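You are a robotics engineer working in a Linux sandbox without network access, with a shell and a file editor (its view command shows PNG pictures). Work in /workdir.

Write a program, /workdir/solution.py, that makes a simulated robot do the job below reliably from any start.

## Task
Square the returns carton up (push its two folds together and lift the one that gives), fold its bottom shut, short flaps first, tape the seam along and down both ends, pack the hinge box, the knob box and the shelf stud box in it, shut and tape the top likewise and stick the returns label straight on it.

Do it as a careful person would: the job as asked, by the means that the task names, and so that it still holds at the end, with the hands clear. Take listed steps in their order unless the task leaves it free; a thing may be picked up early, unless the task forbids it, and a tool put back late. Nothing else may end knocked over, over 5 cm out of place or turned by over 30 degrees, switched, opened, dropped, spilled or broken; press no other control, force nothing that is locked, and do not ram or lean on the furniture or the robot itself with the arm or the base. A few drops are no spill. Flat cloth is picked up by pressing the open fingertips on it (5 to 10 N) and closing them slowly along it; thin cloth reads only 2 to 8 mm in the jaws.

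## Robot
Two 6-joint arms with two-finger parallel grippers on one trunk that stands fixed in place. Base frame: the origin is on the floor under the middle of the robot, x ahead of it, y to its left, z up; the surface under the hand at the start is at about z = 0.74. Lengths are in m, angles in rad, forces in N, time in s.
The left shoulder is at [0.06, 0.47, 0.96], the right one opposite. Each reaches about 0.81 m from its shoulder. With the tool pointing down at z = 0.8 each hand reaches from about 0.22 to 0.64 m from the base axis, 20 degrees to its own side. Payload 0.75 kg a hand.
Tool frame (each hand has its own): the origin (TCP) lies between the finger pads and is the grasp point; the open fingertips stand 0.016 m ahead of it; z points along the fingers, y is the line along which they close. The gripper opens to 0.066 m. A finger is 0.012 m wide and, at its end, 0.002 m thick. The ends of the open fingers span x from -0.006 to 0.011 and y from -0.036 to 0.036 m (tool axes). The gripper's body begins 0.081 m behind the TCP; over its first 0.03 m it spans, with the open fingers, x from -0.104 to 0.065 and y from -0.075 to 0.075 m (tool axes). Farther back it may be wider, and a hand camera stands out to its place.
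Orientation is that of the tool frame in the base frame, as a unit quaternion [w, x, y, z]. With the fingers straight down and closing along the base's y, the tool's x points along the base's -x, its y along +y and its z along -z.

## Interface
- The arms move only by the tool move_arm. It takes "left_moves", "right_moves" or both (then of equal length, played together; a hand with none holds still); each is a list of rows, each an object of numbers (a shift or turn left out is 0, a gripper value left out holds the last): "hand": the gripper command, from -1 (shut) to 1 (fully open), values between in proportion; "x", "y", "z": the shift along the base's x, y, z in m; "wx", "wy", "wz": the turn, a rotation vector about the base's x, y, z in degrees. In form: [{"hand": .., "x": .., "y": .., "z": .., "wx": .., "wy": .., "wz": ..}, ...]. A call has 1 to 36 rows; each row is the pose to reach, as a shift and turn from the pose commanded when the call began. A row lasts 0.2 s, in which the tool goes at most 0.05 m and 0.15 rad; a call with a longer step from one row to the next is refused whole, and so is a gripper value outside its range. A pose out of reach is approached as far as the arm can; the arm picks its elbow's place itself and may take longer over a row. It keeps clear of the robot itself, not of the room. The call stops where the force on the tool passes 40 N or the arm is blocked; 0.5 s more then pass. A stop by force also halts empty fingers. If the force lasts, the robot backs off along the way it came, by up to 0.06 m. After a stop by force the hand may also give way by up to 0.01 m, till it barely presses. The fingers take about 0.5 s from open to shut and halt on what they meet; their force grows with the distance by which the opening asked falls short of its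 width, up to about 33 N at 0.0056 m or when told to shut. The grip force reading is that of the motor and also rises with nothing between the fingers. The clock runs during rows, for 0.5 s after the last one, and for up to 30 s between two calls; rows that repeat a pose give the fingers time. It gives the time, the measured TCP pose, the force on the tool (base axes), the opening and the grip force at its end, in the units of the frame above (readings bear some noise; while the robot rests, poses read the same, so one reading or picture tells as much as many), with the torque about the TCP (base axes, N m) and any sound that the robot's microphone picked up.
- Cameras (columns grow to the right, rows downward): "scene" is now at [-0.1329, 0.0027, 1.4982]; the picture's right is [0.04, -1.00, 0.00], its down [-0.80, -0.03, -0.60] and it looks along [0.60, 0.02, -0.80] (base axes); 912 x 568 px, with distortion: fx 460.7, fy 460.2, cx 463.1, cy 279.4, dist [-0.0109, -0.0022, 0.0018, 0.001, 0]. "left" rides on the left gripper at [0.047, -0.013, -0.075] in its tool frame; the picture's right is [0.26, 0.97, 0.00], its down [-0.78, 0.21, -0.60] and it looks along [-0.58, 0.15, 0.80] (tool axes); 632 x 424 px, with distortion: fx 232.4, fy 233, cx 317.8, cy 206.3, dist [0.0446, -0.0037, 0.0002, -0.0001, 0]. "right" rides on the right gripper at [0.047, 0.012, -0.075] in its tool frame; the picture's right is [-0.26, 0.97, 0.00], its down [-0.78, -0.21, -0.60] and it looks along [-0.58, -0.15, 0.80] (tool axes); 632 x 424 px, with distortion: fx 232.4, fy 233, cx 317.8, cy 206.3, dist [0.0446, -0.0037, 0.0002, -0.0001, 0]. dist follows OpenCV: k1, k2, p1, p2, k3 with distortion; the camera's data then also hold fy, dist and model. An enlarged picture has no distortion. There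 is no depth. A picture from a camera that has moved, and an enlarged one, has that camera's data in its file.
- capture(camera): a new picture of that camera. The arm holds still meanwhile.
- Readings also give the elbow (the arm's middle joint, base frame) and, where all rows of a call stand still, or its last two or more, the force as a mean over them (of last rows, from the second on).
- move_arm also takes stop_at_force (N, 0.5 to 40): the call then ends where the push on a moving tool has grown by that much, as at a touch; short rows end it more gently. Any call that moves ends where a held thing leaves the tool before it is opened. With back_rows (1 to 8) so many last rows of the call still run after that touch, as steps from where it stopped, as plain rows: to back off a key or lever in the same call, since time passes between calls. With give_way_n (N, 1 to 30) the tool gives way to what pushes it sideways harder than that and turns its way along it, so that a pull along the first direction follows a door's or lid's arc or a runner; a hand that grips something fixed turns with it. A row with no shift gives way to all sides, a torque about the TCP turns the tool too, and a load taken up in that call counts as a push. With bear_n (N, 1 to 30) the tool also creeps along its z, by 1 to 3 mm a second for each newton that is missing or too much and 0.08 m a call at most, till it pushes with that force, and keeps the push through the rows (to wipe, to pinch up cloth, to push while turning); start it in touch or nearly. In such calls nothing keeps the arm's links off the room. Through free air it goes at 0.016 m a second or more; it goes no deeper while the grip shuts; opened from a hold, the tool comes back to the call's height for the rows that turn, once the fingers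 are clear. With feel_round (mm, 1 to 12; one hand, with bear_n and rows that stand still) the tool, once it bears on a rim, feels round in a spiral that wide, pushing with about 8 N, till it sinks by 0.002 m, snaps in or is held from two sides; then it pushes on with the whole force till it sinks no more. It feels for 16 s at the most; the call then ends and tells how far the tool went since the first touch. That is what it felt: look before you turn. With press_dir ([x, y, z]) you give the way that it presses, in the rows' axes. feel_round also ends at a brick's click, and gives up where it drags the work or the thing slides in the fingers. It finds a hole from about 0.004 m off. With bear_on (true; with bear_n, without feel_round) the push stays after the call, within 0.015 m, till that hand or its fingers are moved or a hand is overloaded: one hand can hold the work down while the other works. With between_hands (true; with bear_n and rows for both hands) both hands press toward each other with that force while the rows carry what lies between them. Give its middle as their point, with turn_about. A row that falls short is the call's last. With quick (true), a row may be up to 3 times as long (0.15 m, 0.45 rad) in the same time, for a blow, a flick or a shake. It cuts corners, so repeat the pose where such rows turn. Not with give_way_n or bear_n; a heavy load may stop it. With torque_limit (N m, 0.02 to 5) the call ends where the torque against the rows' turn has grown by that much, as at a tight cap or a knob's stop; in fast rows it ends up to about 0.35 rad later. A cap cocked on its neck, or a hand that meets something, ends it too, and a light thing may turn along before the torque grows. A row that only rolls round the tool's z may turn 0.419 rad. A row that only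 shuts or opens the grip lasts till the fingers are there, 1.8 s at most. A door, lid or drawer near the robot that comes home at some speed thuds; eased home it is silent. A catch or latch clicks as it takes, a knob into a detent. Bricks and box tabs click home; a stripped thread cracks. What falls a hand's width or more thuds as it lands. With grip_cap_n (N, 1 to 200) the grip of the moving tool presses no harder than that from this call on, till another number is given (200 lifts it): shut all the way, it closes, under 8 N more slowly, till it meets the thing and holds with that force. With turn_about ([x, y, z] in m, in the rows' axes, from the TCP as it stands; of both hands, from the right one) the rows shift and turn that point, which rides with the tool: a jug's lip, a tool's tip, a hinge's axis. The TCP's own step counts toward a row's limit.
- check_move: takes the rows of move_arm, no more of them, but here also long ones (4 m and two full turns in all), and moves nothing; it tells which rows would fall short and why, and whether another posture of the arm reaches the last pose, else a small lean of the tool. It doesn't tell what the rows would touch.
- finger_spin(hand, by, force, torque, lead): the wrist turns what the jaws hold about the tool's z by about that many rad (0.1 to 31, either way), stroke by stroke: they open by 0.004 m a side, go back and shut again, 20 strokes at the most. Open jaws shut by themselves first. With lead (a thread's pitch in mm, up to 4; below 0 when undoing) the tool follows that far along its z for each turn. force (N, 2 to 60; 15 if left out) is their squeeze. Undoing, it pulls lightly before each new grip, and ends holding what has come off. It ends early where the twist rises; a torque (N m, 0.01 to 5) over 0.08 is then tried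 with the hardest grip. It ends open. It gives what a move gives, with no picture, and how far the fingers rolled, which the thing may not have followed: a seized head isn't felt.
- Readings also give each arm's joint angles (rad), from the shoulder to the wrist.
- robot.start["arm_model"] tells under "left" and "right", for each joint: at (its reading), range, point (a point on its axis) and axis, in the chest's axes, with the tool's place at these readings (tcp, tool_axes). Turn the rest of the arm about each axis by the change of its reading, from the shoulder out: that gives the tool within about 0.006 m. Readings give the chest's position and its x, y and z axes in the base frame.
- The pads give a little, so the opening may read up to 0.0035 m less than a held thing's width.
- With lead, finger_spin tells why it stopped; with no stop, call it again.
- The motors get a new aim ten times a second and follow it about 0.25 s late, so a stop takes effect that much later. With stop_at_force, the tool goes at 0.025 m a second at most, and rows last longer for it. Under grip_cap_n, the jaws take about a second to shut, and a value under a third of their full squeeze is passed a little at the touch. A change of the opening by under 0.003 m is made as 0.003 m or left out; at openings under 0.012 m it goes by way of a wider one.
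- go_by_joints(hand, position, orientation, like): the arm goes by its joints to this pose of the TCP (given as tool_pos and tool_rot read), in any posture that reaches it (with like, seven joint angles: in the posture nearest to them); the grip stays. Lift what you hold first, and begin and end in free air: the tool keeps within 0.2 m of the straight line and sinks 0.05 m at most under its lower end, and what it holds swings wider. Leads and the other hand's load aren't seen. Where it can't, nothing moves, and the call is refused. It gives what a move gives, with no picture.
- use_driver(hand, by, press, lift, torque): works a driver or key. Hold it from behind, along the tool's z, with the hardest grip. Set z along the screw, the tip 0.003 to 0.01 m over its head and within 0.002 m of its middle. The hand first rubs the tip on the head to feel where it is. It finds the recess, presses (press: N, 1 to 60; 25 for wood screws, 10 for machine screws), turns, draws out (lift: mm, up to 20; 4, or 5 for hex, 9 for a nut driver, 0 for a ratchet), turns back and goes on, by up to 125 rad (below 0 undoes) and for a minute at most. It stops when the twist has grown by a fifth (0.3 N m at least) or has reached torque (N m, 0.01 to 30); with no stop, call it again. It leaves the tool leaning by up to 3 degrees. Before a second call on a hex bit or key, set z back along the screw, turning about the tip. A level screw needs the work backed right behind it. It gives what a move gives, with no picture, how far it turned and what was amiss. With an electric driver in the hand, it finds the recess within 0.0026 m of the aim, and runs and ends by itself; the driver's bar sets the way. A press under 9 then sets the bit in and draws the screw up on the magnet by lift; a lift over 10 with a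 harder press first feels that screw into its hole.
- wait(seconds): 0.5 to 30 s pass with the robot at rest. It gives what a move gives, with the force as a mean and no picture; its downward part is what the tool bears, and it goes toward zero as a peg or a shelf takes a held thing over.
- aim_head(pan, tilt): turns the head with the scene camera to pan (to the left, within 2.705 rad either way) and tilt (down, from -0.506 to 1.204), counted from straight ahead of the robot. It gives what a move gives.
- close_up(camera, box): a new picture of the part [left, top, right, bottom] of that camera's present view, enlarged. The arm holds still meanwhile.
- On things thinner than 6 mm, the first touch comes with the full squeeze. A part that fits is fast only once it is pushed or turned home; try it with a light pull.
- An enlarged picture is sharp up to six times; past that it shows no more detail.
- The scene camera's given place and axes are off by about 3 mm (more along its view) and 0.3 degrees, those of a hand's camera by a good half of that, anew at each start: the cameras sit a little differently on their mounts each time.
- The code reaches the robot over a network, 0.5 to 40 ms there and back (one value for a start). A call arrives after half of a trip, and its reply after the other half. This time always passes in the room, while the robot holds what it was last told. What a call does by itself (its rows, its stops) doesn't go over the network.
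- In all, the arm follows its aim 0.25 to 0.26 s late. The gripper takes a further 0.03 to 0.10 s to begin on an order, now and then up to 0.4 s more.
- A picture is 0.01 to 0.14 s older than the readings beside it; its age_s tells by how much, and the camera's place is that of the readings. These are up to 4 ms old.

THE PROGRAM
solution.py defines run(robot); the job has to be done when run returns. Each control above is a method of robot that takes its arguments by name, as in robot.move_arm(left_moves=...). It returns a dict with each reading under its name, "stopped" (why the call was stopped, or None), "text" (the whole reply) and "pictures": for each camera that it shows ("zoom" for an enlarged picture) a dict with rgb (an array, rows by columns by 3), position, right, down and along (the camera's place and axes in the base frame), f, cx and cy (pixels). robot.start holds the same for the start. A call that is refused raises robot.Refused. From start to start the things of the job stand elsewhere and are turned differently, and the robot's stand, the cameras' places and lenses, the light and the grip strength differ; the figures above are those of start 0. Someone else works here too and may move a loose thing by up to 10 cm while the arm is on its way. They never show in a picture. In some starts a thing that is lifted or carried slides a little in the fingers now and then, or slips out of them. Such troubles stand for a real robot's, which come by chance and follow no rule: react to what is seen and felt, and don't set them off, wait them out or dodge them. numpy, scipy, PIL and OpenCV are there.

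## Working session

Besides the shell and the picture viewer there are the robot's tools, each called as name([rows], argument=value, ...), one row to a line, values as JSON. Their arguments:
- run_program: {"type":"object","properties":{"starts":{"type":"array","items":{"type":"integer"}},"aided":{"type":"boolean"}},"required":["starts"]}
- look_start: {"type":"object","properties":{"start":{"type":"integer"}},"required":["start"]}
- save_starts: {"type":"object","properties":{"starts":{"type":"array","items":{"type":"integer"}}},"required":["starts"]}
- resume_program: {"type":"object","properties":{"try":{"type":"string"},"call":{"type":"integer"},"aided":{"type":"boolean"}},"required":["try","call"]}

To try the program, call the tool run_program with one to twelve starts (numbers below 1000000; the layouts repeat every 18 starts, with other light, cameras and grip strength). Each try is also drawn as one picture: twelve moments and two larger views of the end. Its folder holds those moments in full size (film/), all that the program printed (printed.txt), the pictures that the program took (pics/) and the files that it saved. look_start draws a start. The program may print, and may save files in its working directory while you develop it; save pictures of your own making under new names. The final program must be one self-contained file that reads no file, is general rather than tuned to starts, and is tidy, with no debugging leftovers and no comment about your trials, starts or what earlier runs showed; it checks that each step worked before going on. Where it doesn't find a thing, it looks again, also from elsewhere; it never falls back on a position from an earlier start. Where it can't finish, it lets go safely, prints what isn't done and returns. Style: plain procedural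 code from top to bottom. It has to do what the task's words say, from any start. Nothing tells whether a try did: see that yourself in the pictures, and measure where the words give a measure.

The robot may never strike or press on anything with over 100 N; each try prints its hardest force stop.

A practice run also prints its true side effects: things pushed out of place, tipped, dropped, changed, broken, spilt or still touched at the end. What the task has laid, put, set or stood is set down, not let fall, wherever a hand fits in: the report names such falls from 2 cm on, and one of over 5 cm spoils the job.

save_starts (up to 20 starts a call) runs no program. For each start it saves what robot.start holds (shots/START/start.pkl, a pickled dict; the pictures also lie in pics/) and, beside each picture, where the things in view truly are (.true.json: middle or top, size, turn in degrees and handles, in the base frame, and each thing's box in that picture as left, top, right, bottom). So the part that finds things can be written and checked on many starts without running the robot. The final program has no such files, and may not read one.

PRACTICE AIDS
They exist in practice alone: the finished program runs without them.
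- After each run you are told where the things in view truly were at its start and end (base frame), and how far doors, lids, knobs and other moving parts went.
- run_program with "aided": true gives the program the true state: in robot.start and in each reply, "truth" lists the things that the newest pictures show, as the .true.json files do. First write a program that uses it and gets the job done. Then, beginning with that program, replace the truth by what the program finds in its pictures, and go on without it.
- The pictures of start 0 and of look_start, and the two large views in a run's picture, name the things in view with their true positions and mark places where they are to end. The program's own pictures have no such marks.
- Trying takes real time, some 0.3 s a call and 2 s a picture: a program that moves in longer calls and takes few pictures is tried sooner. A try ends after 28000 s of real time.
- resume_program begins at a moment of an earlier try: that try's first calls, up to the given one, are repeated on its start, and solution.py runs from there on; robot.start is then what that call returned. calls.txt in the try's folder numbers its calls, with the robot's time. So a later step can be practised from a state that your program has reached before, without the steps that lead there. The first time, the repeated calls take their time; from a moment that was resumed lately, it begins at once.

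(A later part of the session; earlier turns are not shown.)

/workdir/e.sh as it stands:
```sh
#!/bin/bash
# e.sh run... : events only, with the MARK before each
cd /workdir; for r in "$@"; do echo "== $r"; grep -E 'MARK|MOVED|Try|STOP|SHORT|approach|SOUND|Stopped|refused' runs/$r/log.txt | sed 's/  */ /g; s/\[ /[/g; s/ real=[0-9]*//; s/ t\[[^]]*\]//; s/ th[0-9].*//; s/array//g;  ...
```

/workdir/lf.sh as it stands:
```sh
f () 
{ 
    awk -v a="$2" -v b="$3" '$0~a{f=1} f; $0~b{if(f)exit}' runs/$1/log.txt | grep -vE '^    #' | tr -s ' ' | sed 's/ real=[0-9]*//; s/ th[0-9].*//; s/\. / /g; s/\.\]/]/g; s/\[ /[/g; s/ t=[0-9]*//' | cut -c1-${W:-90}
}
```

run_program(starts=[81,66,61,76,57,44,54,73,68,52,49,64], aided=true)

```text
start 81: the program ran to its end; ended at 1804 s after 1572 calls; force stops 0; side effects: rt gun on the floor; picture: runs/156_start81/film.png
truly, at the start (base frame, m): returns carton middle [0.306, -0.247, 0.742], turned -90.0 degrees; hinge box middle [0.245, 0.158, 0.759], turned -104.0 degrees; returns carton inside top [0.262, -0.247, 0.818], turned -90.0 degrees; knob box middle [0.239, -0.03, 0.759], turned 106.0 degrees; shelf stud box middle [0.402, -0.079, 0.754], turned -24.0 degrees; returns label middle [0.365, 0.119, 0.815], turned -54.0 degrees; label feeder middle [0.386, 0.134, 0.777], turned -54.0 degrees; leaflet middle [0.609, -0.269, 0.873], turned -92.0 degrees; returns carton back top flap middle [0.395, -0.397, 0.751], turned to 0.0 degrees (shut 90.0, open 0.0); returns carton front top flap middle [0.395, -0.247, 0.742], turned to 0.0 degrees (shut 90.0, open 0.0); returns carton left top flap middle [0.391, -0.212, 0.748], turned to 0.0 degrees (shut 90.0, open 0.0); returns carton back wall middle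 [0.306, -0.397, 0.751], turned to 178.0 degrees (shut 90.0, open 0.0); returns carton left wall middle [0.307, -0.212, 0.748], turned to 2.0 degrees (shut 90.0, open 0.0); returns carton back bottom flap middle [0.217, -0.397, 0.751], turned to 0.0 degrees (shut 90.0, open 0.0); returns carton left bottom flap middle [0.222, -0.212, 0.748], turned to 0.0 degrees (shut 90.0, open 0.0); returns carton front bottom flap middle [0.218, -0.247, 0.742], turned to 0.0 degrees (shut 90.0, open 0.0)
truly, at the end (base frame, m): returns carton middle [0.344, -0.145, 0.792], turned 150.0 degrees; hinge box middle [0.388, -0.084, 0.764], turned 64.0 degrees; knob box middle [0.375, -0.086, 0.802], turned -116.0 degrees; shelf stud box middle [0.332, -0.06, 0.761], turned 65.0 degrees; returns label middle [0.392, -0.053, 0.845], turned -120.0 degrees
truly, parts that move: returns carton back top flap turns from 90 (shut) to 0 (open) degrees: 0 at the start, -110 to 90.3 on the way, 90.1 at the end; returns carton front top flap turns from 90 (shut) to 0 (open) degrees: 0 at the start, -118.9 to 90.4 on the way, 89.9 at the end; returns carton left top flap turns from 90 (shut) to 0 (open) degrees: 0 at the start, -1.5 to 154.2 on the way, 93.1 at the end; returns carton back wall turns from 90 (shut) to 0 (open) degrees: 178 at the start, 45 to 178 on the way, 92.2 at the end; returns carton left wall turns from 90 (shut) to 0 (open) degrees: 2 at the start, 2 to 135 on the way, 87.8 at the end; returns carton back bottom flap turns from 90 (shut) to 0 (open) degrees: 0 at the start, -10.7 to 90.4 on the way, 90 at the end; returns carton left bottom flap turns from 90 (shut) to 0 (open) degrees: 0 at the start, -10.4 to 151.6 on the way, 89.7 at the end; returns carton front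 bottom flap turns from 90 (shut) to 0 (open) degrees: 0 at the start, -0.1 to 90.4 on the way, 90 at the end
   MOVED #89 hinge box [  8. -52.   0.] -1 hand 0.08
Trying again, because the hinge box is not under the hand
The carton is packed, taped and labelled.
The drop test 1 29
Trying again, because I cannot find the tape gun
Trying again, because I cannot find the tape gun
The gun is lost: I cannot find the tape gun

start 66: the program ran to its end; ended at 1802 s after 1589 calls; force stops 0; side effects: none; picture: runs/156_start66/film.png
truly, at the start (base frame, m): hinge box middle [0.503, -0.082, 0.759], turned -149.0 degrees; returns carton inside top [0.468, -0.253, 0.818], turned -110.0 degrees; knob box middle [0.487, 0.038, 0.759], turned 85.0 degrees; shelf stud box middle [0.358, -0.124, 0.754], turned -162.0 degrees; returns label middle [0.578, 0.049, 0.815], turned -80.0 degrees; returns carton back bottom flap middle [0.376, -0.379, 0.751], turned to 0.0 degrees (shut 90.0, open 0.0); returns carton back wall middle [0.459, -0.409, 0.751], turned to 178.0 degrees (shut 90.0, open 0.0); returns carton right bottom flap middle [0.368, -0.414, 0.744], turned to -0.0 degrees (shut 90.0, open 0.0); returns carton front bottom flap middle [0.426, -0.238, 0.742], turned to 0.0 degrees (shut 90.0, open 0.0); returns carton left bottom flap middle [0.441, -0.206, 0.748], turned to 0.0 degrees (shut 90.0, open 0.0); returns carton left wall middle [0.521, -0.235, 0.748], turned to 2.0 degrees (shut 90.0, open 0.0); returns carton back top flap middle [0.543, -0.439, 0.751], turned to 0.0 degrees (shut 90.0, open 0.0); label feeder middle [0.604, 0.053, 0.777], turned -80.0 degrees; returns carton front top flap middle [0.593, -0.298, 0.742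], turned to 0.0 degrees (shut 90.0, open 0.0); returns carton left top flap middle [0.601, -0.263, 0.748], turned to 0.0 degrees (shut 90.0, open 0.0); leaflet middle [0.78, -0.385, 0.873], turned -85.0 degrees
truly, at the end (base frame, m): returns carton middle [0.4, -0.22, 0.792], turned 161.0 degrees; hinge box middle [0.428, -0.153, 0.764], turned 73.0 degrees; knob box middle [0.418, -0.148, 0.802], turned -105.0 degrees; shelf stud box middle [0.37, -0.141, 0.761], turned 74.0 degrees; returns label middle [0.424, -0.118, 0.845], turned -108.0 degrees; blue tape gun middle [0.491, -0.655, 0.769], turned 2.0 degrees
truly, parts that move: returns carton back bottom flap turns from 90 (shut) to 0 (open) degrees: 0 at the start, -9.3 to 90.3 on the way, 90 at the end; returns carton back wall turns from 90 (shut) to 0 (open) degrees: 178 at the start, 45 to 178 on the way, 92.6 at the end; returns carton right bottom flap turns from 90 (shut) to 0 (open) degrees: -0 at the start, -6.9 to 148.8 on the way, 89.7 at the end; returns carton front bottom flap turns from 90 (shut) to 0 (open) degrees: 0 at the start, -0.1 to 90.3 on the way, 90 at the end; returns carton left bottom flap turns from 90 (shut) to 0 (open) degrees: 0 at the start, -7.6 to 146.9 on the way, 89.7 at the end; returns carton left wall turns from 90 (shut) to 0 (open) degrees: 2 at the start, 2 to 135 on the way, 87.4 at the end; returns carton back top flap turns from 90 (shut) to 0 (open) degrees: 0 at the start, -105.2 to 90.3 on the way, 90.2 at the end; returns carton front top flap turns from 90 (shut) to 0 (open) degrees: 0 at the start, -117.8 to 90.3 on the way, 90 at the end
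   MOVED #74 knob box [-35.   4.   0.] 0 hand 0.05
   MOVED #132 shelf stud box [35. 65.  0.] 1 hand 0.08
Trying again, because the shelf stud box is not under the hand
The carton is packed, taped and labelled.
The drop test 4 13
The gun is back

start 61: the program ran to its end; ended at 1840 s after 1622 calls; force stops 0; side effects: none; picture: runs/156_start61/film.png
truly, at the start (base frame, m): returns carton middle [0.456, -0.183, 0.742], turned -58.0 degrees; hinge box middle [0.47, 0.157, 0.759], turned 29.0 degrees; returns carton inside top [0.419, -0.207, 0.818], turned -58.0 degrees; knob box middle [0.495, 0.004, 0.759], turned 178.0 degrees; shelf stud box middle [0.642, -0.072, 0.754], turned 24.0 degrees; returns label middle [0.66, 0.116, 0.815], turned -66.0 degrees; returns carton left bottom flap middle [0.366, -0.199, 0.748], turned to 0.0 degrees (shut 90.0, open 0.0); returns carton front bottom flap middle [0.381, -0.231, 0.742], turned to 0.0 degrees (shut 90.0, open 0.0); returns carton left wall middle [0.438, -0.154, 0.748], turned to 2.0 degrees (shut 90.0, open 0.0); returns carton back bottom flap middle [0.461, -0.358, 0.751], turned to 0.0 degrees (shut 90.0, open 0.0); returns carton left top flap middle [0.51, -0.108, 0.748], turned to 0.0 degrees (shut 90.0, open 0.0); returns carton back wall middle [0.536, -0.31, 0.751], turned to 178.0 degrees (shut 90.0, open 0.0); returns carton front top flap middle [0.532, -0.136, 0.742], turned to 0.0 degrees (shut 90.0, open 0.0); returns carton back top flap middle [0.611, -0.263, 0.751], turned to 0.0 degrees (shut 90.0, open 0.0); label feeder middle [0.684, 0.127, 0.777], turned -66.0 degrees
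truly, at the end (base frame, m): returns carton middle [0.414, -0.151, 0.792], turned 161.0 degrees; hinge box middle [0.446, -0.087, 0.764], turned 70.0 degrees; knob box middle [0.436, -0.076, 0.801], turned -110.0 degrees; shelf stud box middle [0.389, -0.064, 0.761], turned -110.0 degrees; returns label middle [0.448, -0.051, 0.845], turned -109.0 degrees; blue tape gun middle [0.568, -0.594, 0.769], turned -12.0 degrees
truly, parts that move: returns carton left bottom flap turns from 90 (shut) to 0 (open) degrees: 0 at the start, -10.6 to 151.2 on the way, 89.7 at the end; returns carton front bottom flap turns from 90 (shut) to 0 (open) degrees: 0 at the start, -0.1 to 90.4 on the way, 90 at the end; returns carton left wall turns from 90 (shut) to 0 (open) degrees: 2 at the start, 2 to 135 on the way, 90.1 at the end; returns carton back bottom flap turns from 90 (shut) to 0 (open) degrees: 0 at the start, -9.9 to 90.4 on the way, 90 at the end; returns carton left top flap turns from 90 (shut) to 0 (open) degrees: 0 at the start, -1.9 to 157.1 on the way, 94.9 at the end; returns carton back wall turns from 90 (shut) to 0 (open) degrees: 178 at the start, 45 to 178 on the way, 89.9 at the end; returns carton front top flap turns from 90 (shut) to 0 (open) degrees: 0 at the start, -109.3 to 90.4 on the way, 89.9 at the end; returns carton back top flap turns from 90 (shut) to 0 (open) degrees: 0 at the start, -93 to 90.4 on the way, 90.2 at the end
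   MOVED #100 knob box [-35.   4.   0.] 1 hand 0.04
   MOVED #180 shelf stud box [-36.   5.   0.] 1 hand 0.04
   MOVED #923 knob box [ 34. -29.   0.] 1 hand 0.05
Trying again, because the knob box is not under the hand
The carton is packed, taped and labelled.
The drop test 2 14
The gun is back

start 76: the program ran to its end; ended at 1586 s after 1399 calls; force stops 0; side effects: none; picture: runs/156_start76/film.png
truly, at the start (base frame, m): returns carton middle [0.434, -0.154, 0.742], turned -91.0 degrees; hinge box middle [0.503, 0.21, 0.759], turned -86.0 degrees; returns carton inside top [0.389, -0.153, 0.818], turned -91.0 degrees; knob box middle [0.385, 0.104, 0.759], turned 10.0 degrees; shelf stud box middle [0.616, 0.061, 0.754], turned -178.0 degrees; returns label middle [0.605, 0.189, 0.815], turned -106.0 degrees; returns carton left bottom flap middle [0.349, -0.117, 0.748], turned to 0.0 degrees (shut 90.0, open 0.0); returns carton front bottom flap middle [0.345, -0.152, 0.742], turned to 0.0 degrees (shut 90.0, open 0.0); returns carton left wall middle [0.434, -0.118, 0.748], turned to 2.0 degrees (shut 90.0, open 0.0); returns carton back bottom flap middle [0.343, -0.302, 0.751], turned to 0.0 degrees (shut 90.0, open 0.0); returns carton back wall middle [0.432, -0.303, 0.751], turned to 178.0 degrees (shut 90.0, open 0.0); returns carton left top flap middle [0.519, -0.12, 0.748], turned to 0.0 degrees (shut 90.0, open 0.0); returns carton front top flap middle [0.523, -0.155, 0.742], turned to 0.0 degrees (shut 90.0, open 0.0); returns carton back top flap middle [0.52, -0.305, 0.751], turned to 0.0 degrees (shut 90.0, open 0.0); label feeder middle [0.63, 0.182, 0.777], turned -106.0 degrees
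truly, at the end (base frame, m): returns carton middle [0.396, -0.058, 0.792], turned 164.0 degrees; hinge box middle [0.428, 0.008, 0.764], turned 73.0 degrees; knob box middle [0.414, 0.012, 0.801], turned 73.0 degrees; shelf stud box middle [0.364, 0.024, 0.761], turned -108.0 degrees; returns label middle [0.427, 0.04, 0.845], turned -106.0 degrees
truly, parts that move: returns carton left bottom flap turns from 90 (shut) to 0 (open) degrees: 0 at the start, -10.4 to 151.2 on the way, 89.7 at the end; returns carton front bottom flap turns from 90 (shut) to 0 (open) degrees: 0 at the start, -0.1 to 90.4 on the way, 89.9 at the end; returns carton left wall turns from 90 (shut) to 0 (open) degrees: 2 at the start, 2 to 135 on the way, 91.8 at the end; returns carton back bottom flap turns from 90 (shut) to 0 (open) degrees: 0 at the start, -11.2 to 90.4 on the way, 89.9 at the end; returns carton back wall turns from 90 (shut) to 0 (open) degrees: 178 at the start, 45 to 178 on the way, 88.2 at the end; returns carton left top flap turns from 90 (shut) to 0 (open) degrees: 0 at the start, -1.4 to 155.8 on the way, 94.3 at the end; returns carton front top flap turns from 90 (shut) to 0 (open) degrees: 0 at the start, -110.3 to 90.3 on the way, 90 at the end; returns carton back top flap turns from 90 (shut) to 0 (open) degrees: 0 at the start, -109.1 to 90.4 on the way, 90.3 at the end
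The carton is packed, taped and labelled.
The drop test 6 14
   MOVED #1377 blue tape gun [ 5. 46.  0.] -1 hand 0.13
Trying again, because the fingertip has missed the gun
Trying again, because the tape gun lies out of reach
The gun is lost: the tape gun lies out of reach

start 57: the program ran to its end; ended at 1362 s after 1191 calls; force stops 2, the hardest at 40 N; side effects: none; picture: runs/156_start57/film.png
truly, at the start (base frame, m): returns carton middle [0.389, -0.041, 0.742], turned -114.0 degrees; hinge box middle [0.442, 0.133, 0.759], turned -9.0 degrees; returns carton inside top [0.348, -0.023, 0.818], turned -114.0 degrees; knob box middle [0.26, 0.187, 0.759], turned -75.0 degrees; shelf stud box middle [0.32, 0.311, 0.754], turned -73.0 degrees; returns label middle [0.451, 0.263, 0.815], turned -75.0 degrees; label feeder middle [0.476, 0.269, 0.777], turned -75.0 degrees; returns carton front bottom flap middle [0.308, -0.005, 0.742], turned to 0.0 degrees (shut 90.0, open 0.0); returns carton left bottom flap middle [0.326, 0.026, 0.748], turned to 0.0 degrees (shut 90.0, open 0.0); returns carton back bottom flap middle [0.247, -0.142, 0.751], turned to 0.0 degrees (shut 90.0, open 0.0); returns carton left wall middle [0.403, -0.008, 0.748], turned to 2.0 degrees (shut 90.0, open 0.0); returns carton back wall middle [0.329, -0.178, 0.751], turned to 178.0 degrees (shut 90.0, open 0.0); returns carton left top flap middle [0.481, -0.043, 0.748], turned to 0.0 degrees (shut 90.0, open 0.0); returns carton front top flap middle [0.47, -0.077, 0.742], turned to 0.0 degrees (shut 90.0, open 0.0); returns carton back top flap middle [0.41, -0.214, 0.751], turned to 0.0 degrees (shut 90.0, open 0.0)
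truly, at the end (base frame, m): returns carton middle [0.293, 0.0, 0.792], turned 163.0 degrees; hinge box middle [0.328, 0.067, 0.765], turned 74.0 degrees; knob box middle [0.316, 0.065, 0.802], turned -106.0 degrees; shelf stud box middle [0.263, 0.085, 0.761], turned 75.0 degrees; returns label middle [0.451, 0.263, 0.815], turned -75.0 degrees
truly, parts that move: returns carton front bottom flap turns from 90 (shut) to 0 (open) degrees: 0 at the start, -1.1 to 90.4 on the way, 90 at the end; returns carton left bottom flap turns from 90 (shut) to 0 (open) degrees: 0 at the start, -9.3 to 151.4 on the way, 89.7 at the end; returns carton back bottom flap turns from 90 (shut) to 0 (open) degrees: 0 at the start, -12.1 to 90.4 on the way, 90 at the end; returns carton left wall turns from 90 (shut) to 0 (open) degrees: 2 at the start, 2 to 135 on the way, 87.5 at the end; returns carton back wall turns from 90 (shut) to 0 (open) degrees: 178 at the start, 45 to 178 on the way, 92.5 at the end; returns carton left top flap turns from 90 (shut) to 0 (open) degrees: 0 at the start, -1.4 to 150.9 on the way, 91.9 at the end; returns carton front top flap turns from 90 (shut) to 0 (open) degrees: 0 at the start, -109.3 to 90.4 on the way, 90.3 at the end; returns carton back top flap turns from 90 (shut) to 0 (open) degrees: 0 at the start, -111.7 to 90.3 on the way, 90.2 at the end
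 N (the readings are from after the stop); the commanded pose
Trying again, because an arm has met something on its way
   STOP #1090 stopped in row 5 (right hand): the arm was blocked; the commanded pose is now the measured one
   STOP #1091 stopped in row 4 (right hand): the force on the tool passed its limit at 40 N (the readings are from after the stop); the commanded pose
Trying again, because I cannot find the tape gun
Stopped, because I cannot find the tape gun. Not done: taping its top, labelling it.
Trying again, because I cannot find the tape gun
Trying again, because I cannot find the tape gun
    raise RuntimeError('I cannot find ' + what)
RuntimeError: I cannot find the tape gun

start 44: the program ran to its end; ended at 1583 s after 1380 calls; force stops 0; side effects: none; picture: runs/156_start44/film.png
truly, at the start (base frame, m): returns carton middle [0.421, -0.145, 0.742], turned -117.0 degrees; hinge box middle [0.334, 0.161, 0.759], turned -1.0 degrees; returns carton inside top [0.381, -0.125, 0.818], turned -117.0 degrees; knob box middle [0.467, 0.048, 0.759], turned -174.0 degrees; shelf stud box middle [0.596, -0.041, 0.754], turned -97.0 degrees; returns label middle [0.574, 0.117, 0.815], turned -91.0 degrees; returns carton front bottom flap middle [0.342, -0.105, 0.742], turned to 0.0 degrees (shut 90.0, open 0.0); returns carton left bottom flap middle [0.361, -0.076, 0.748], turned to 0.0 degrees (shut 90.0, open 0.0); returns carton back bottom flap middle [0.274, -0.239, 0.751], turned to 0.0 degrees (shut 90.0, open 0.0); returns carton left wall middle [0.437, -0.114, 0.748], turned to 2.0 degrees (shut 90.0, open 0.0); returns carton back wall middle [0.353, -0.279, 0.751], turned to 178.0 degrees (shut 90.0, open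 0.0); returns carton left top flap middle [0.513, -0.153, 0.748], turned to 0.0 degrees (shut 90.0, open 0.0); returns carton front top flap middle [0.5, -0.186, 0.742], turned to 0.0 degrees (shut 90.0, open 0.0); returns carton back top flap middle [0.432, -0.319, 0.751], turned to 0.0 degrees (shut 90.0, open 0.0); label feeder middle [0.6, 0.117, 0.777], turned -91.0 degrees
truly, at the end (base frame, m): returns carton middle [0.397, -0.095, 0.792], turned 163.0 degrees; hinge box middle [0.427, -0.026, 0.764], turned -103.0 degrees; knob box middle [0.412, -0.028, 0.801], turned -103.0 degrees; shelf stud box middle [0.363, -0.016, 0.761], turned 78.0 degrees; returns label middle [0.422, 0.004, 0.845], turned -107.0 degrees
truly, parts that move: returns carton front bottom flap turns from 90 (shut) to 0 (open) degrees: 0 at the start, -0.1 to 90.4 on the way, 90.1 at the end; returns carton left bottom flap turns from 90 (shut) to 0 (open) degrees: 0 at the start, -8.3 to 151.5 on the way, 89.8 at the end; returns carton back bottom flap turns from 90 (shut) to 0 (open) degrees: 0 at the start, -11.4 to 90.4 on the way, 90.1 at the end; returns carton left wall turns from 90 (shut) to 0 (open) degrees: 2 at the start, 2 to 135 on the way, 87.4 at the end; returns carton back wall turns from 90 (shut) to 0 (open) degrees: 178 at the start, 45 to 178 on the way, 92.6 at the end; returns carton left top flap turns from 90 (shut) to 0 (open) degrees: 0 at the start, -1.4 to 158.9 on the way, 96.2 at the end; returns carton front top flap turns from 90 (shut) to 0 (open) degrees: 0 at the start, -109.6 to 90.5 on the way, 90.4 at the end; returns carton back top flap turns from 90 (shut) to 0 (open) degrees: 0 at the start, -108.9 to 90.3 on the way, 90.3 at the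 end
   MOVED #61 hinge box [-3. 45.  0.] 2 hand 0.07
   MOVED #62 hinge box [-1. 35.  0.] 1 hand 0.08
Trying again, because the hinge box is not under the hand
The carton is packed, taped and labelled.
The drop test 17 20
Trying again, because the tape gun lies out of reach
Trying again, because the tape gun lies out of reach
The gun is lost: the tape gun lies out of reach

start 54: the program ran to its end; ended at 1886 s after 1741 calls; force stops 0; side effects: none; picture: runs/156_start54/film.png
truly, at the start (base frame, m): returns carton middle [0.375, -0.132, 0.742], turned -90.0 degrees; hinge box middle [0.338, 0.208, 0.759], turned -56.0 degrees; returns carton inside top [0.331, -0.133, 0.818], turned -90.0 degrees; knob box middle [0.325, 0.058, 0.759], turned 24.0 degrees; shelf stud box middle [0.531, 0.038, 0.754], turned 117.0 degrees; returns label middle [0.523, 0.204, 0.815], turned -117.0 degrees; returns carton back top flap middle [0.465, -0.282, 0.751], turned to 0.0 degrees (shut 90.0, open 0.0); returns carton back wall middle [0.376, -0.282, 0.751], turned to 178.0 degrees (shut 90.0, open 0.0); returns carton front top flap middle [0.464, -0.132, 0.742], turned to 0.0 degrees (shut 90.0, open 0.0); returns carton left top flap middle [0.46, -0.097, 0.748], turned to 0.0 degrees (shut 90.0, open 0.0); returns carton left wall middle [0.375, -0.097, 0.748], turned to 2.0 degrees (shut 90.0, open 0.0); returns carton back bottom flap middle [0.287, -0.283, 0.751], turned to 0.0 degrees (shut 90.0, open 0.0); returns carton front bottom flap middle [0.286, -0.133, 0.742], turned to 0.0 degrees (shut 90.0, open 0.0); returns carton left bottom flap middle [0.29, -0.098, 0.748], turned to 0.0 degrees (shut 90.0, open 0.0); label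 feeder middle [0.546, 0.192, 0.777], turned -117.0 degrees; blue tape gun middle [0.5, -0.542, 0.769], turned 10.0 degrees
truly, at the end (base frame, m): returns carton middle [0.447, 0.038, 0.792], turned -22.0 degrees; hinge box middle [0.404, -0.031, 0.764], turned 70.0 degrees; knob box middle [0.425, -0.03, 0.801], turned -111.0 degrees; shelf stud box middle [0.466, -0.048, 0.761], turned 70.0 degrees; returns label middle [0.434, -0.011, 0.845], turned -113.0 degrees; blue tape gun middle [0.498, -0.544, 0.769], turned 12.0 degrees
truly, parts that move: returns carton back top flap turns from 90 (shut) to 0 (open) degrees: 0 at the start, -112 to 90.4 on the way, 90.2 at the end; returns carton back wall turns from 90 (shut) to 0 (open) degrees: 178 at the start, 45 to 178 on the way, 91.6 at the end; returns carton front top flap turns from 90 (shut) to 0 (open) degrees: 0 at the start, -106.8 to 90.4 on the way, 90.2 at the end; returns carton left top flap turns from 90 (shut) to 0 (open) degrees: 0 at the start, -1.8 to 149.7 on the way, 90.4 at the end; returns carton left wall turns from 90 (shut) to 0 (open) degrees: 2 at the start, 2 to 135 on the way, 88.4 at the end; returns carton back bottom flap turns from 90 (shut) to 0 (open) degrees: 0 at the start, -8.8 to 90.4 on the way, 90 at the end; returns carton front bottom flap turns from 90 (shut) to 0 (open) degrees: 0 at the start, -0.2 to 90.4 on the way, 90 at the end; returns carton left bottom flap turns from 90 (shut) to 0 (open) degrees: 0 at the start, -8.8 to 152 on the way, 89.7 at the end
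The carton is packed, taped and labelled.
The drop test 5 13
The gun is back

start 73: the program ran to its end; ended at 1709 s after 1553 calls; force stops 0; side effects: none; picture: runs/156_start73/film.png
truly, at the start (base frame, m): returns carton middle [0.434, -0.083, 0.742], turned -79.0 degrees; hinge box middle [0.262, 0.247, 0.759], turned 177.0 degrees; returns carton inside top [0.39, -0.092, 0.818], turned -79.0 degrees; knob box middle [0.282, 0.078, 0.759], turned 100.0 degrees; shelf stud box middle [0.428, 0.098, 0.754], turned -31.0 degrees; returns label middle [0.401, 0.24, 0.815], turned -64.0 degrees; label feeder middle [0.424, 0.252, 0.777], turned -64.0 degrees; returns carton left bottom flap middle [0.344, -0.065, 0.748], turned to 0.0 degrees (shut 90.0, open 0.0); returns carton front bottom flap middle [0.347, -0.1, 0.742], turned to 0.0 degrees (shut 90.0, open 0.0); returns carton left wall middle [0.427, -0.049, 0.748], turned to 2.0 degrees (shut 90.0, open 0.0); returns carton back bottom flap middle [0.375, -0.247, 0.751], turned to 0.0 degrees (shut 90.0, open 0.0); returns carton back wall middle [0.462, -0.23, 0.751], turned to 178.0 degrees (shut 90.0, open 0.0); returns carton left top flap middle [0.511, -0.032, 0.748], turned to 0.0 degrees (shut 90.0, open 0.0); returns carton front top flap middle [0.521, -0.066, 0.742], turned to 0.0 degrees (shut 90.0, open 0.0); returns carton back top flap middle [0.55, -0.213, 0.751], turned to 0.0 degrees (shut 90.0, open 0.0)
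truly, at the end (base frame, m): returns carton middle [0.393, -0.101, 0.792], turned 166.0 degrees; hinge box middle [0.418, -0.038, 0.763], turned -104.0 degrees; knob box middle [0.407, -0.029, 0.801], turned 79.0 degrees; shelf stud box middle [0.353, -0.018, 0.761], turned 76.0 degrees; returns label middle [0.417, -0.001, 0.847], turned -105.0 degrees
truly, parts that move: returns carton left bottom flap turns from 90 (shut) to 0 (open) degrees: 0 at the start, -12.2 to 143.3 on the way, 89.7 at the end; returns carton front bottom flap turns from 90 (shut) to 0 (open) degrees: 0 at the start, -0.1 to 90.3 on the way, 90 at the end; returns carton left wall turns from 90 (shut) to 0 (open) degrees: 2 at the start, 2 to 135 on the way, 89.1 at the end; returns carton back bottom flap turns from 90 (shut) to 0 (open) degrees: 0 at the start, -10 to 90.4 on the way, 90 at the end; returns carton back wall turns from 90 (shut) to 0 (open) degrees: 178 at the start, 45 to 178 on the way, 90.9 at the end; returns carton left top flap turns from 90 (shut) to 0 (open) degrees: 0 at the start, -2 to 158.3 on the way, 95.7 at the end; returns carton front top flap turns from 90 (shut) to 0 (open) degrees: 0 at the start, -118.4 to 90.3 on the way, 88.2 at the end; returns carton back top flap turns from 90 (shut) to 0 (open) degrees: 0 at the start, -100.8 to 90.1 on the way, 88.6 at the end
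Trying again, because the tape does not take
The carton is packed, taped and labelled.
The drop test 12 15
Trying again, because I cannot find the tape gun
Trying again, because I cannot find the tape gun
The gun is lost: I cannot find the tape gun

start 68: the program ran to its end; ended at 2007 s after 1689 calls; force stops 0; side effects: none; picture: runs/156_start68/film.png
truly, at the start (base frame, m): returns carton middle [0.433, -0.163, 0.742], turned -123.0 degrees; hinge box middle [0.256, 0.103, 0.759], turned -142.0 degrees; returns carton inside top [0.396, -0.138, 0.818], turned -123.0 degrees; knob box middle [0.315, 0.276, 0.759], turned 125.0 degrees; shelf stud box middle [0.534, 0.024, 0.754], turned 62.0 degrees; returns label middle [0.47, 0.175, 0.815], turned -90.0 degrees; label feeder middle [0.496, 0.175, 0.777], turned -90.0 degrees; returns carton back bottom flap middle [0.276, -0.239, 0.751], turned to 0.0 degrees (shut 90.0, open 0.0); returns carton front bottom flap middle [0.359, -0.114, 0.742], turned to 0.0 degrees (shut 90.0, open 0.0); returns carton left bottom flap middle [0.381, -0.087, 0.748], turned to 0.0 degrees (shut 90.0, open 0.0); returns carton back wall middle [0.35, -0.288, 0.751], turned to 178.0 degrees (shut 90.0, open 0.0); returns carton left wall middle [0.452, -0.133, 0.748], turned to 2.0 degrees (shut 90.0, open 0.0); returns carton back top flap middle [0.425, -0.337, 0.751], turned to 0.0 degrees (shut 90.0, open 0.0); returns carton front top flap middle [0.507, -0.212, 0.742], turned to 0.0 degrees (shut 90.0, open 0.0); returns carton left top flap middle [0.523, -0.18, 0.748], turned to 0.0 degrees (shut 90.0, open 0.0)
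truly, at the end (base frame, m): returns carton middle [0.395, -0.11, 0.792], turned 161.0 degrees; hinge box middle [0.427, -0.044, 0.764], turned -107.0 degrees; knob box middle [0.416, -0.043, 0.802], turned 74.0 degrees; shelf stud box middle [0.362, -0.021, 0.761], turned 73.0 degrees; returns label middle [0.423, -0.012, 0.845], turned -110.0 degrees
truly, parts that move: returns carton back bottom flap turns from 90 (shut) to 0 (open) degrees: 0 at the start, -10.9 to 90.4 on the way, 90 at the end; returns carton front bottom flap turns from 90 (shut) to 0 (open) degrees: 0 at the start, -0.9 to 90.4 on the way, 90 at the end; returns carton left bottom flap turns from 90 (shut) to 0 (open) degrees: 0 at the start, -8.5 to 150.8 on the way, 89.7 at the end; returns carton back wall turns from 90 (shut) to 0 (open) degrees: 178 at the start, 45 to 178 on the way, 91.5 at the end; returns carton left wall turns from 90 (shut) to 0 (open) degrees: 2 at the start, 2 to 135 on the way, 88.5 at the end; returns carton back top flap turns from 90 (shut) to 0 (open) degrees: 0 at the start, -110 to 90.4 on the way, 90.1 at the end; returns carton front top flap turns from 90 (shut) to 0 (open) degrees: 0 at the start, -112.7 to 90.4 on the way, 90.2 at the end; returns carton left top flap turns from 90 (shut) to 0 (open) degrees: 0 at the start, -1.8 to 154.6 on the way, 93.6 at the end
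The carton is packed, taped and labelled.
   STOP #1452 stopped in row 3 (right hand): the held thing left the tool; the commanded pose is now the measured one
The drop test 7 15
Trying again, because the tape gun does not turn over
Trying again, because the tape gun does not turn over
The gun is lost: the tape gun does not turn over

start 52: the program ran to its end; ended at 1732 s after 1485 calls; force stops 0; side effects: none; picture: runs/156_start52/film.png
truly, at the start (base frame, m): returns carton middle [0.36, -0.122, 0.742], turned -83.0 degrees; hinge box middle [0.246, 0.186, 0.759], turned -93.0 degrees; returns carton inside top [0.316, -0.128, 0.818], turned -83.0 degrees; knob box middle [0.382, 0.051, 0.759], turned 143.0 degrees; shelf stud box middle [0.436, 0.148, 0.754], turned 124.0 degrees; returns label middle [0.535, 0.127, 0.815], turned -98.0 degrees; returns carton left wall middle [0.356, -0.088, 0.748], turned to 2.0 degrees (shut 90.0, open 0.0); returns carton left bottom flap middle [0.272, -0.098, 0.748], turned to 0.0 degrees (shut 90.0, open 0.0); returns carton front bottom flap middle [0.272, -0.133, 0.742], turned to 0.0 degrees (shut 90.0, open 0.0); returns carton left top flap middle [0.44, -0.077, 0.748], turned to 0.0 degrees (shut 90.0, open 0.0); returns carton front top flap middle [0.448, -0.112, 0.742], turned to 0.0 degrees (shut 90.0, open 0.0); returns carton back wall middle [0.378, -0.271, 0.751], turned to 178.0 degrees (shut 90.0, open 0.0); returns carton back bottom flap middle [0.29, -0.282, 0.751], turned to 0.0 degrees (shut 90.0, open 0.0); label feeder middle [0.56, 0.123, 0.777], turned -98.0 degrees; returns carton back top flap middle [0.466, -0.26, 0.751], turned to 0.0 degrees (shut 90.0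, open 0.0); blue tape gun middle [0.383, -0.475, 0.769], turned 14.0 degrees
truly, at the end (base frame, m): returns carton middle [0.39, -0.094, 0.792], turned 159.0 degrees; hinge box middle [0.428, -0.026, 0.764], turned 72.0 degrees; knob box middle [0.418, -0.023, 0.802], turned -106.0 degrees; shelf stud box middle [0.368, -0.009, 0.761], turned -110.0 degrees; returns label middle [0.428, 0.002, 0.845], turned -112.0 degrees; blue tape gun middle [0.382, -0.479, 0.769], turned 14.0 degrees
truly, parts that move: returns carton left wall turns from 90 (shut) to 0 (open) degrees: 2 at the start, 2 to 135 on the way, 87.4 at the end; returns carton left bottom flap turns from 90 (shut) to 0 (open) degrees: 0 at the start, -9.7 to 150.7 on the way, 89.7 at the end; returns carton front bottom flap turns from 90 (shut) to 0 (open) degrees: 0 at the start, -0.3 to 90.4 on the way, 89.9 at the end; returns carton left top flap turns from 90 (shut) to 0 (open) degrees: 0 at the start, -1.4 to 157.6 on the way, 95.4 at the end; returns carton front top flap turns from 90 (shut) to 0 (open) degrees: 0 at the start, -105.3 to 90.4 on the way, 90 at the end; returns carton back wall turns from 90 (shut) to 0 (open) degrees: 178 at the start, 45 to 178 on the way, 92.6 at the end; returns carton back bottom flap turns from 90 (shut) to 0 (open) degrees: 0 at the start, -8 to 90.3 on the way, 89.9 at the end; returns carton back top flap turns from 90 (shut) to 0 (open) degrees: 0 at the start, -114.5 to 90.4 on the way, 90.2 at the end
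   MOVED #99 hinge box [ 33. -26.   0.] -1 hand 0.06
   MOVED #245 returns carton [ 3. 27.  0.] 1 hand 0.60
The carton is packed, taped and labelled.
The drop test 2 13
The gun is back

start 49: the program ran to its end; ended at 1672 s after 1463 calls; force stops 0; side effects: none; picture: runs/156_start49/film.png
truly, at the start (base frame, m): returns carton middle [0.365, -0.175, 0.742], turned -90.0 degrees; hinge box middle [0.338, 0.192, 0.759], turned 38.0 degrees; returns carton inside top [0.32, -0.175, 0.818], turned -90.0 degrees; knob box middle [0.248, 0.045, 0.759], turned 26.0 degrees; shelf stud box middle [0.505, 0.011, 0.754], turned 27.0 degrees; returns label middle [0.47, 0.125, 0.815], turned -90.0 degrees; returns carton left wall middle [0.365, -0.14, 0.748], turned to 2.0 degrees (shut 90.0, open 0.0); returns carton left top flap middle [0.45, -0.14, 0.748], turned to 0.0 degrees (shut 90.0, open 0.0); returns carton front top flap middle [0.454, -0.175, 0.742], turned to 0.0 degrees (shut 90.0, open 0.0); returns carton left bottom flap middle [0.28, -0.14, 0.748], turned to 0.0 degrees (shut 90.0, open 0.0); returns carton front bottom flap middle [0.276, -0.175, 0.742], turned to 0.0 degrees (shut 90.0, open 0.0); returns carton back wall middle [0.365, -0.325, 0.751], turned to 178.0 degrees (shut 90.0, open 0.0); returns carton back top flap middle [0.454, -0.325, 0.751], turned to 0.0 degrees (shut 90.0, open 0.0); returns carton back bottom flap middle [0.276, -0.325, 0.751], turned to 0.0 degrees (shut 90.0, open 0.0); label feeder middle [0.496, 0.125, 0.777], turned -90.0 degrees; leaflet middle [0.719, -0.25, 0.873], turned -90.0 degrees
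truly, at the end (base frame, m): returns carton middle [0.393, -0.121, 0.792], turned 162.0 degrees; hinge box middle [0.424, -0.05, 0.764], turned 75.0 degrees; knob box middle [0.41, -0.05, 0.801], turned -104.0 degrees; shelf stud box middle [0.364, -0.034, 0.761], turned 75.0 degrees; returns label middle [0.417, -0.022, 0.845], turned -108.0 degrees; blue tape gun middle [0.39, -0.589, 0.769], turned 11.0 degrees
truly, parts that move: returns carton left wall turns from 90 (shut) to 0 (open) degrees: 2 at the start, 2 to 135 on the way, 87.4 at the end; returns carton left top flap turns from 90 (shut) to 0 (open) degrees: 0 at the start, -1.4 to 156.8 on the way, 95 at the end; returns carton front top flap turns from 90 (shut) to 0 (open) degrees: 0 at the start, -116.9 to 90.4 on the way, 90 at the end; returns carton left bottom flap turns from 90 (shut) to 0 (open) degrees: 0 at the start, -8.1 to 151.7 on the way, 89.7 at the end; returns carton front bottom flap turns from 90 (shut) to 0 (open) degrees: 0 at the start, -0.2 to 90.4 on the way, 90 at the end; returns carton back wall turns from 90 (shut) to 0 (open) degrees: 178 at the start, 45 to 178 on the way, 92.6 at the end; returns carton back top flap turns from 90 (shut) to 0 (open) degrees: 0 at the start, -109.4 to 90.4 on the way, 90.2 at the end; returns carton back bottom flap turns from 90 (shut) to 0 (open) degrees: 0 at the start, -10.8 to 90.4 on the way, 90 at the end
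The carton is packed, taped and labelled.
The drop test 7 16
   MOVED #1413 blue tape gun [ -31. -209.    0.] -1 hand 0.24
   MOVED #1414 blue tape gun [-14.  -9.   0.] -1 hand 0.08
The gun is back

start 64: the program ran to its end; ended at 1822 s after 1595 calls; force stops 0; side effects: none; picture: runs/156_start64/film.png
truly, at the start (base frame, m): returns carton middle [0.397, -0.164, 0.742], turned -112.0 degrees; hinge box middle [0.38, 0.108, 0.759], turned -76.0 degrees; returns carton inside top [0.355, -0.148, 0.818], turned -112.0 degrees; knob box middle [0.25, 0.039, 0.759], turned 84.0 degrees; shelf stud box middle [0.529, -0.006, 0.754], turned 94.0 degrees; returns label middle [0.47, 0.125, 0.815], turned -90.0 degrees; returns carton left wall middle [0.409, -0.131, 0.748], turned to 2.0 degrees (shut 90.0, open 0.0); returns carton back wall middle [0.342, -0.303, 0.751], turned to 178.0 degrees (shut 90.0, open 0.0); returns carton front bottom flap middle [0.314, -0.131, 0.742], turned to 0.0 degrees (shut 90.0, open 0.0); returns carton left bottom flap middle [0.33, -0.1, 0.748], turned to 0.0 degrees (shut 90.0, open 0.0); returns carton back bottom flap middle [0.259, -0.271, 0.751], turned to 0.0 degrees (shut 90.0, open 0.0); label feeder middle [0.496, 0.125, 0.777], turned -90.0 degrees; returns carton front top flap middle [0.479, -0.196, 0.742], turned to 0.0 degrees (shut 90.0, open 0.0); returns carton left top flap middle [0.488, -0.162, 0.748], turned to 0.0 degrees (shut 90.0, open 0.0); returns carton back top flap middle [0.424, -0.336, 0.751], turned to 0.0 degrees (shut 90.0, open 0.0); leaflet middle [0.719, -0.25, 0.873], turned -90.0 degrees
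truly, at the end (base frame, m): returns carton middle [0.398, -0.117, 0.792], turned 162.0 degrees; hinge box middle [0.426, -0.056, 0.764], turned 73.0 degrees; knob box middle [0.415, -0.047, 0.801], turned 74.0 degrees; shelf stud box middle [0.367, -0.038, 0.761], turned 75.0 degrees; returns label middle [0.429, -0.015, 0.845], turned -108.0 degrees; blue tape gun middle [0.386, -0.579, 0.769], turned 12.0 degrees
truly, parts that move: returns carton left wall turns from 90 (shut) to 0 (open) degrees: 2 at the start, 2 to 135 on the way, 87.4 at the end; returns carton back wall turns from 90 (shut) to 0 (open) degrees: 178 at the start, 45 to 178 on the way, 92.6 at the end; returns carton front bottom flap turns from 90 (shut) to 0 (open) degrees: 0 at the start, -0.8 to 90.4 on the way, 90 at the end; returns carton left bottom flap turns from 90 (shut) to 0 (open) degrees: 0 at the start, -9.3 to 150.6 on the way, 89.7 at the end; returns carton back bottom flap turns from 90 (shut) to 0 (open) degrees: 0 at the start, -10.4 to 90.4 on the way, 90 at the end; returns carton front top flap turns from 90 (shut) to 0 (open) degrees: 0 at the start, -114.9 to 90.4 on the way, 90 at the end; returns carton left top flap turns from 90 (shut) to 0 (open) degrees: 0 at the start, -2 to 155.7 on the way, 94.2 at the end; returns carton back top flap turns from 90 (shut) to 0 (open) degrees: 0 at the start, -107.6 to 90.4 on the way, 90.2 at the end
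   MOVED #100 hinge box [-34.  -1.   0.] 22 hand 0.05
The carton is packed, taped and labelled.
The drop test 5 16
The gun is back
```

```bash
cd /workdir
./e.sh 156_start57; . ./lf.sh; grep -n "MARK" runs/156_start57/log.txt | tail -8 | cut -c1-170
```

```text
== 156_start57
[161:drag_flat] TRY the carton has stayed flat
[260:stand_up]  MOVED #275 returns carton [11. 33. 0.] 7 hand 0.63
[966:take_gun]  STOP #1087 row 3 (right hand): the arm was blocked
 STOP #1088 row 4 (right hand):  40 N 
TRY an arm has met something on its way
 STOP #1090 row 5 (right hand): the arm was blocked
 STOP #1091 row 4 (right hand):  40 N 
TRY I cannot find the tape gun
Stopped, because I cannot find the tape gun. Not done: taping its top, labelling it.
[1139:before] TRY I cannot find the tape gun
TRY I cannot find the tape gun
331:MARK 806 pack_box t=972 real=1445 O[0.409 0.044 0.792] y174.0 t[-0. -0.  1.] th87.4 bb=90 bt=-62 fb=90 ft=-60 
338:MARK 839 pack_box t=1010 real=1488 O[0.409 0.044 0.792] y174.0 t[-0. -0.  1.] th87.4 bb=90 bt=-62 fb=90 ft=-60 
345:MARK 872 pack_box t=1048 real=1531 O[0.409 0.044 0.792] y174.0 t[-0. -0.  1.] th87.4 bb=90 bt=-62 fb=90 ft=-60 
349:MARK 897 fold_short t=1093 real=1602 O[0.41  0.046 0.792] y175.0 t[-0. -0.  1.] th87.4 bt=-62 fb=90 ft=-60 lb=90 lt=94 rb=90 rt=93 
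357:MARK 953 fold_long t=1144 real=1689 O[0.411 0.069 0.792] y173.0 t[-0. -0.  1.] th87.4 bb=90 bt=80 fb=90 ft=90 lb=90 lt=92 rb=90 rt=90 
362:MARK 966 take_gun t=1165 real=1731 O[0.411 0.069 0.792] y173.0 t[-0. -0.  1.] th87.4 bb=90 bt=80 fb=90 ft=90 lb=90 lt=92 rb=90 
477:MARK 1139 before drop test t=1320 real=2018  
491:MARK 1190 error t=1362 real=2062  
```

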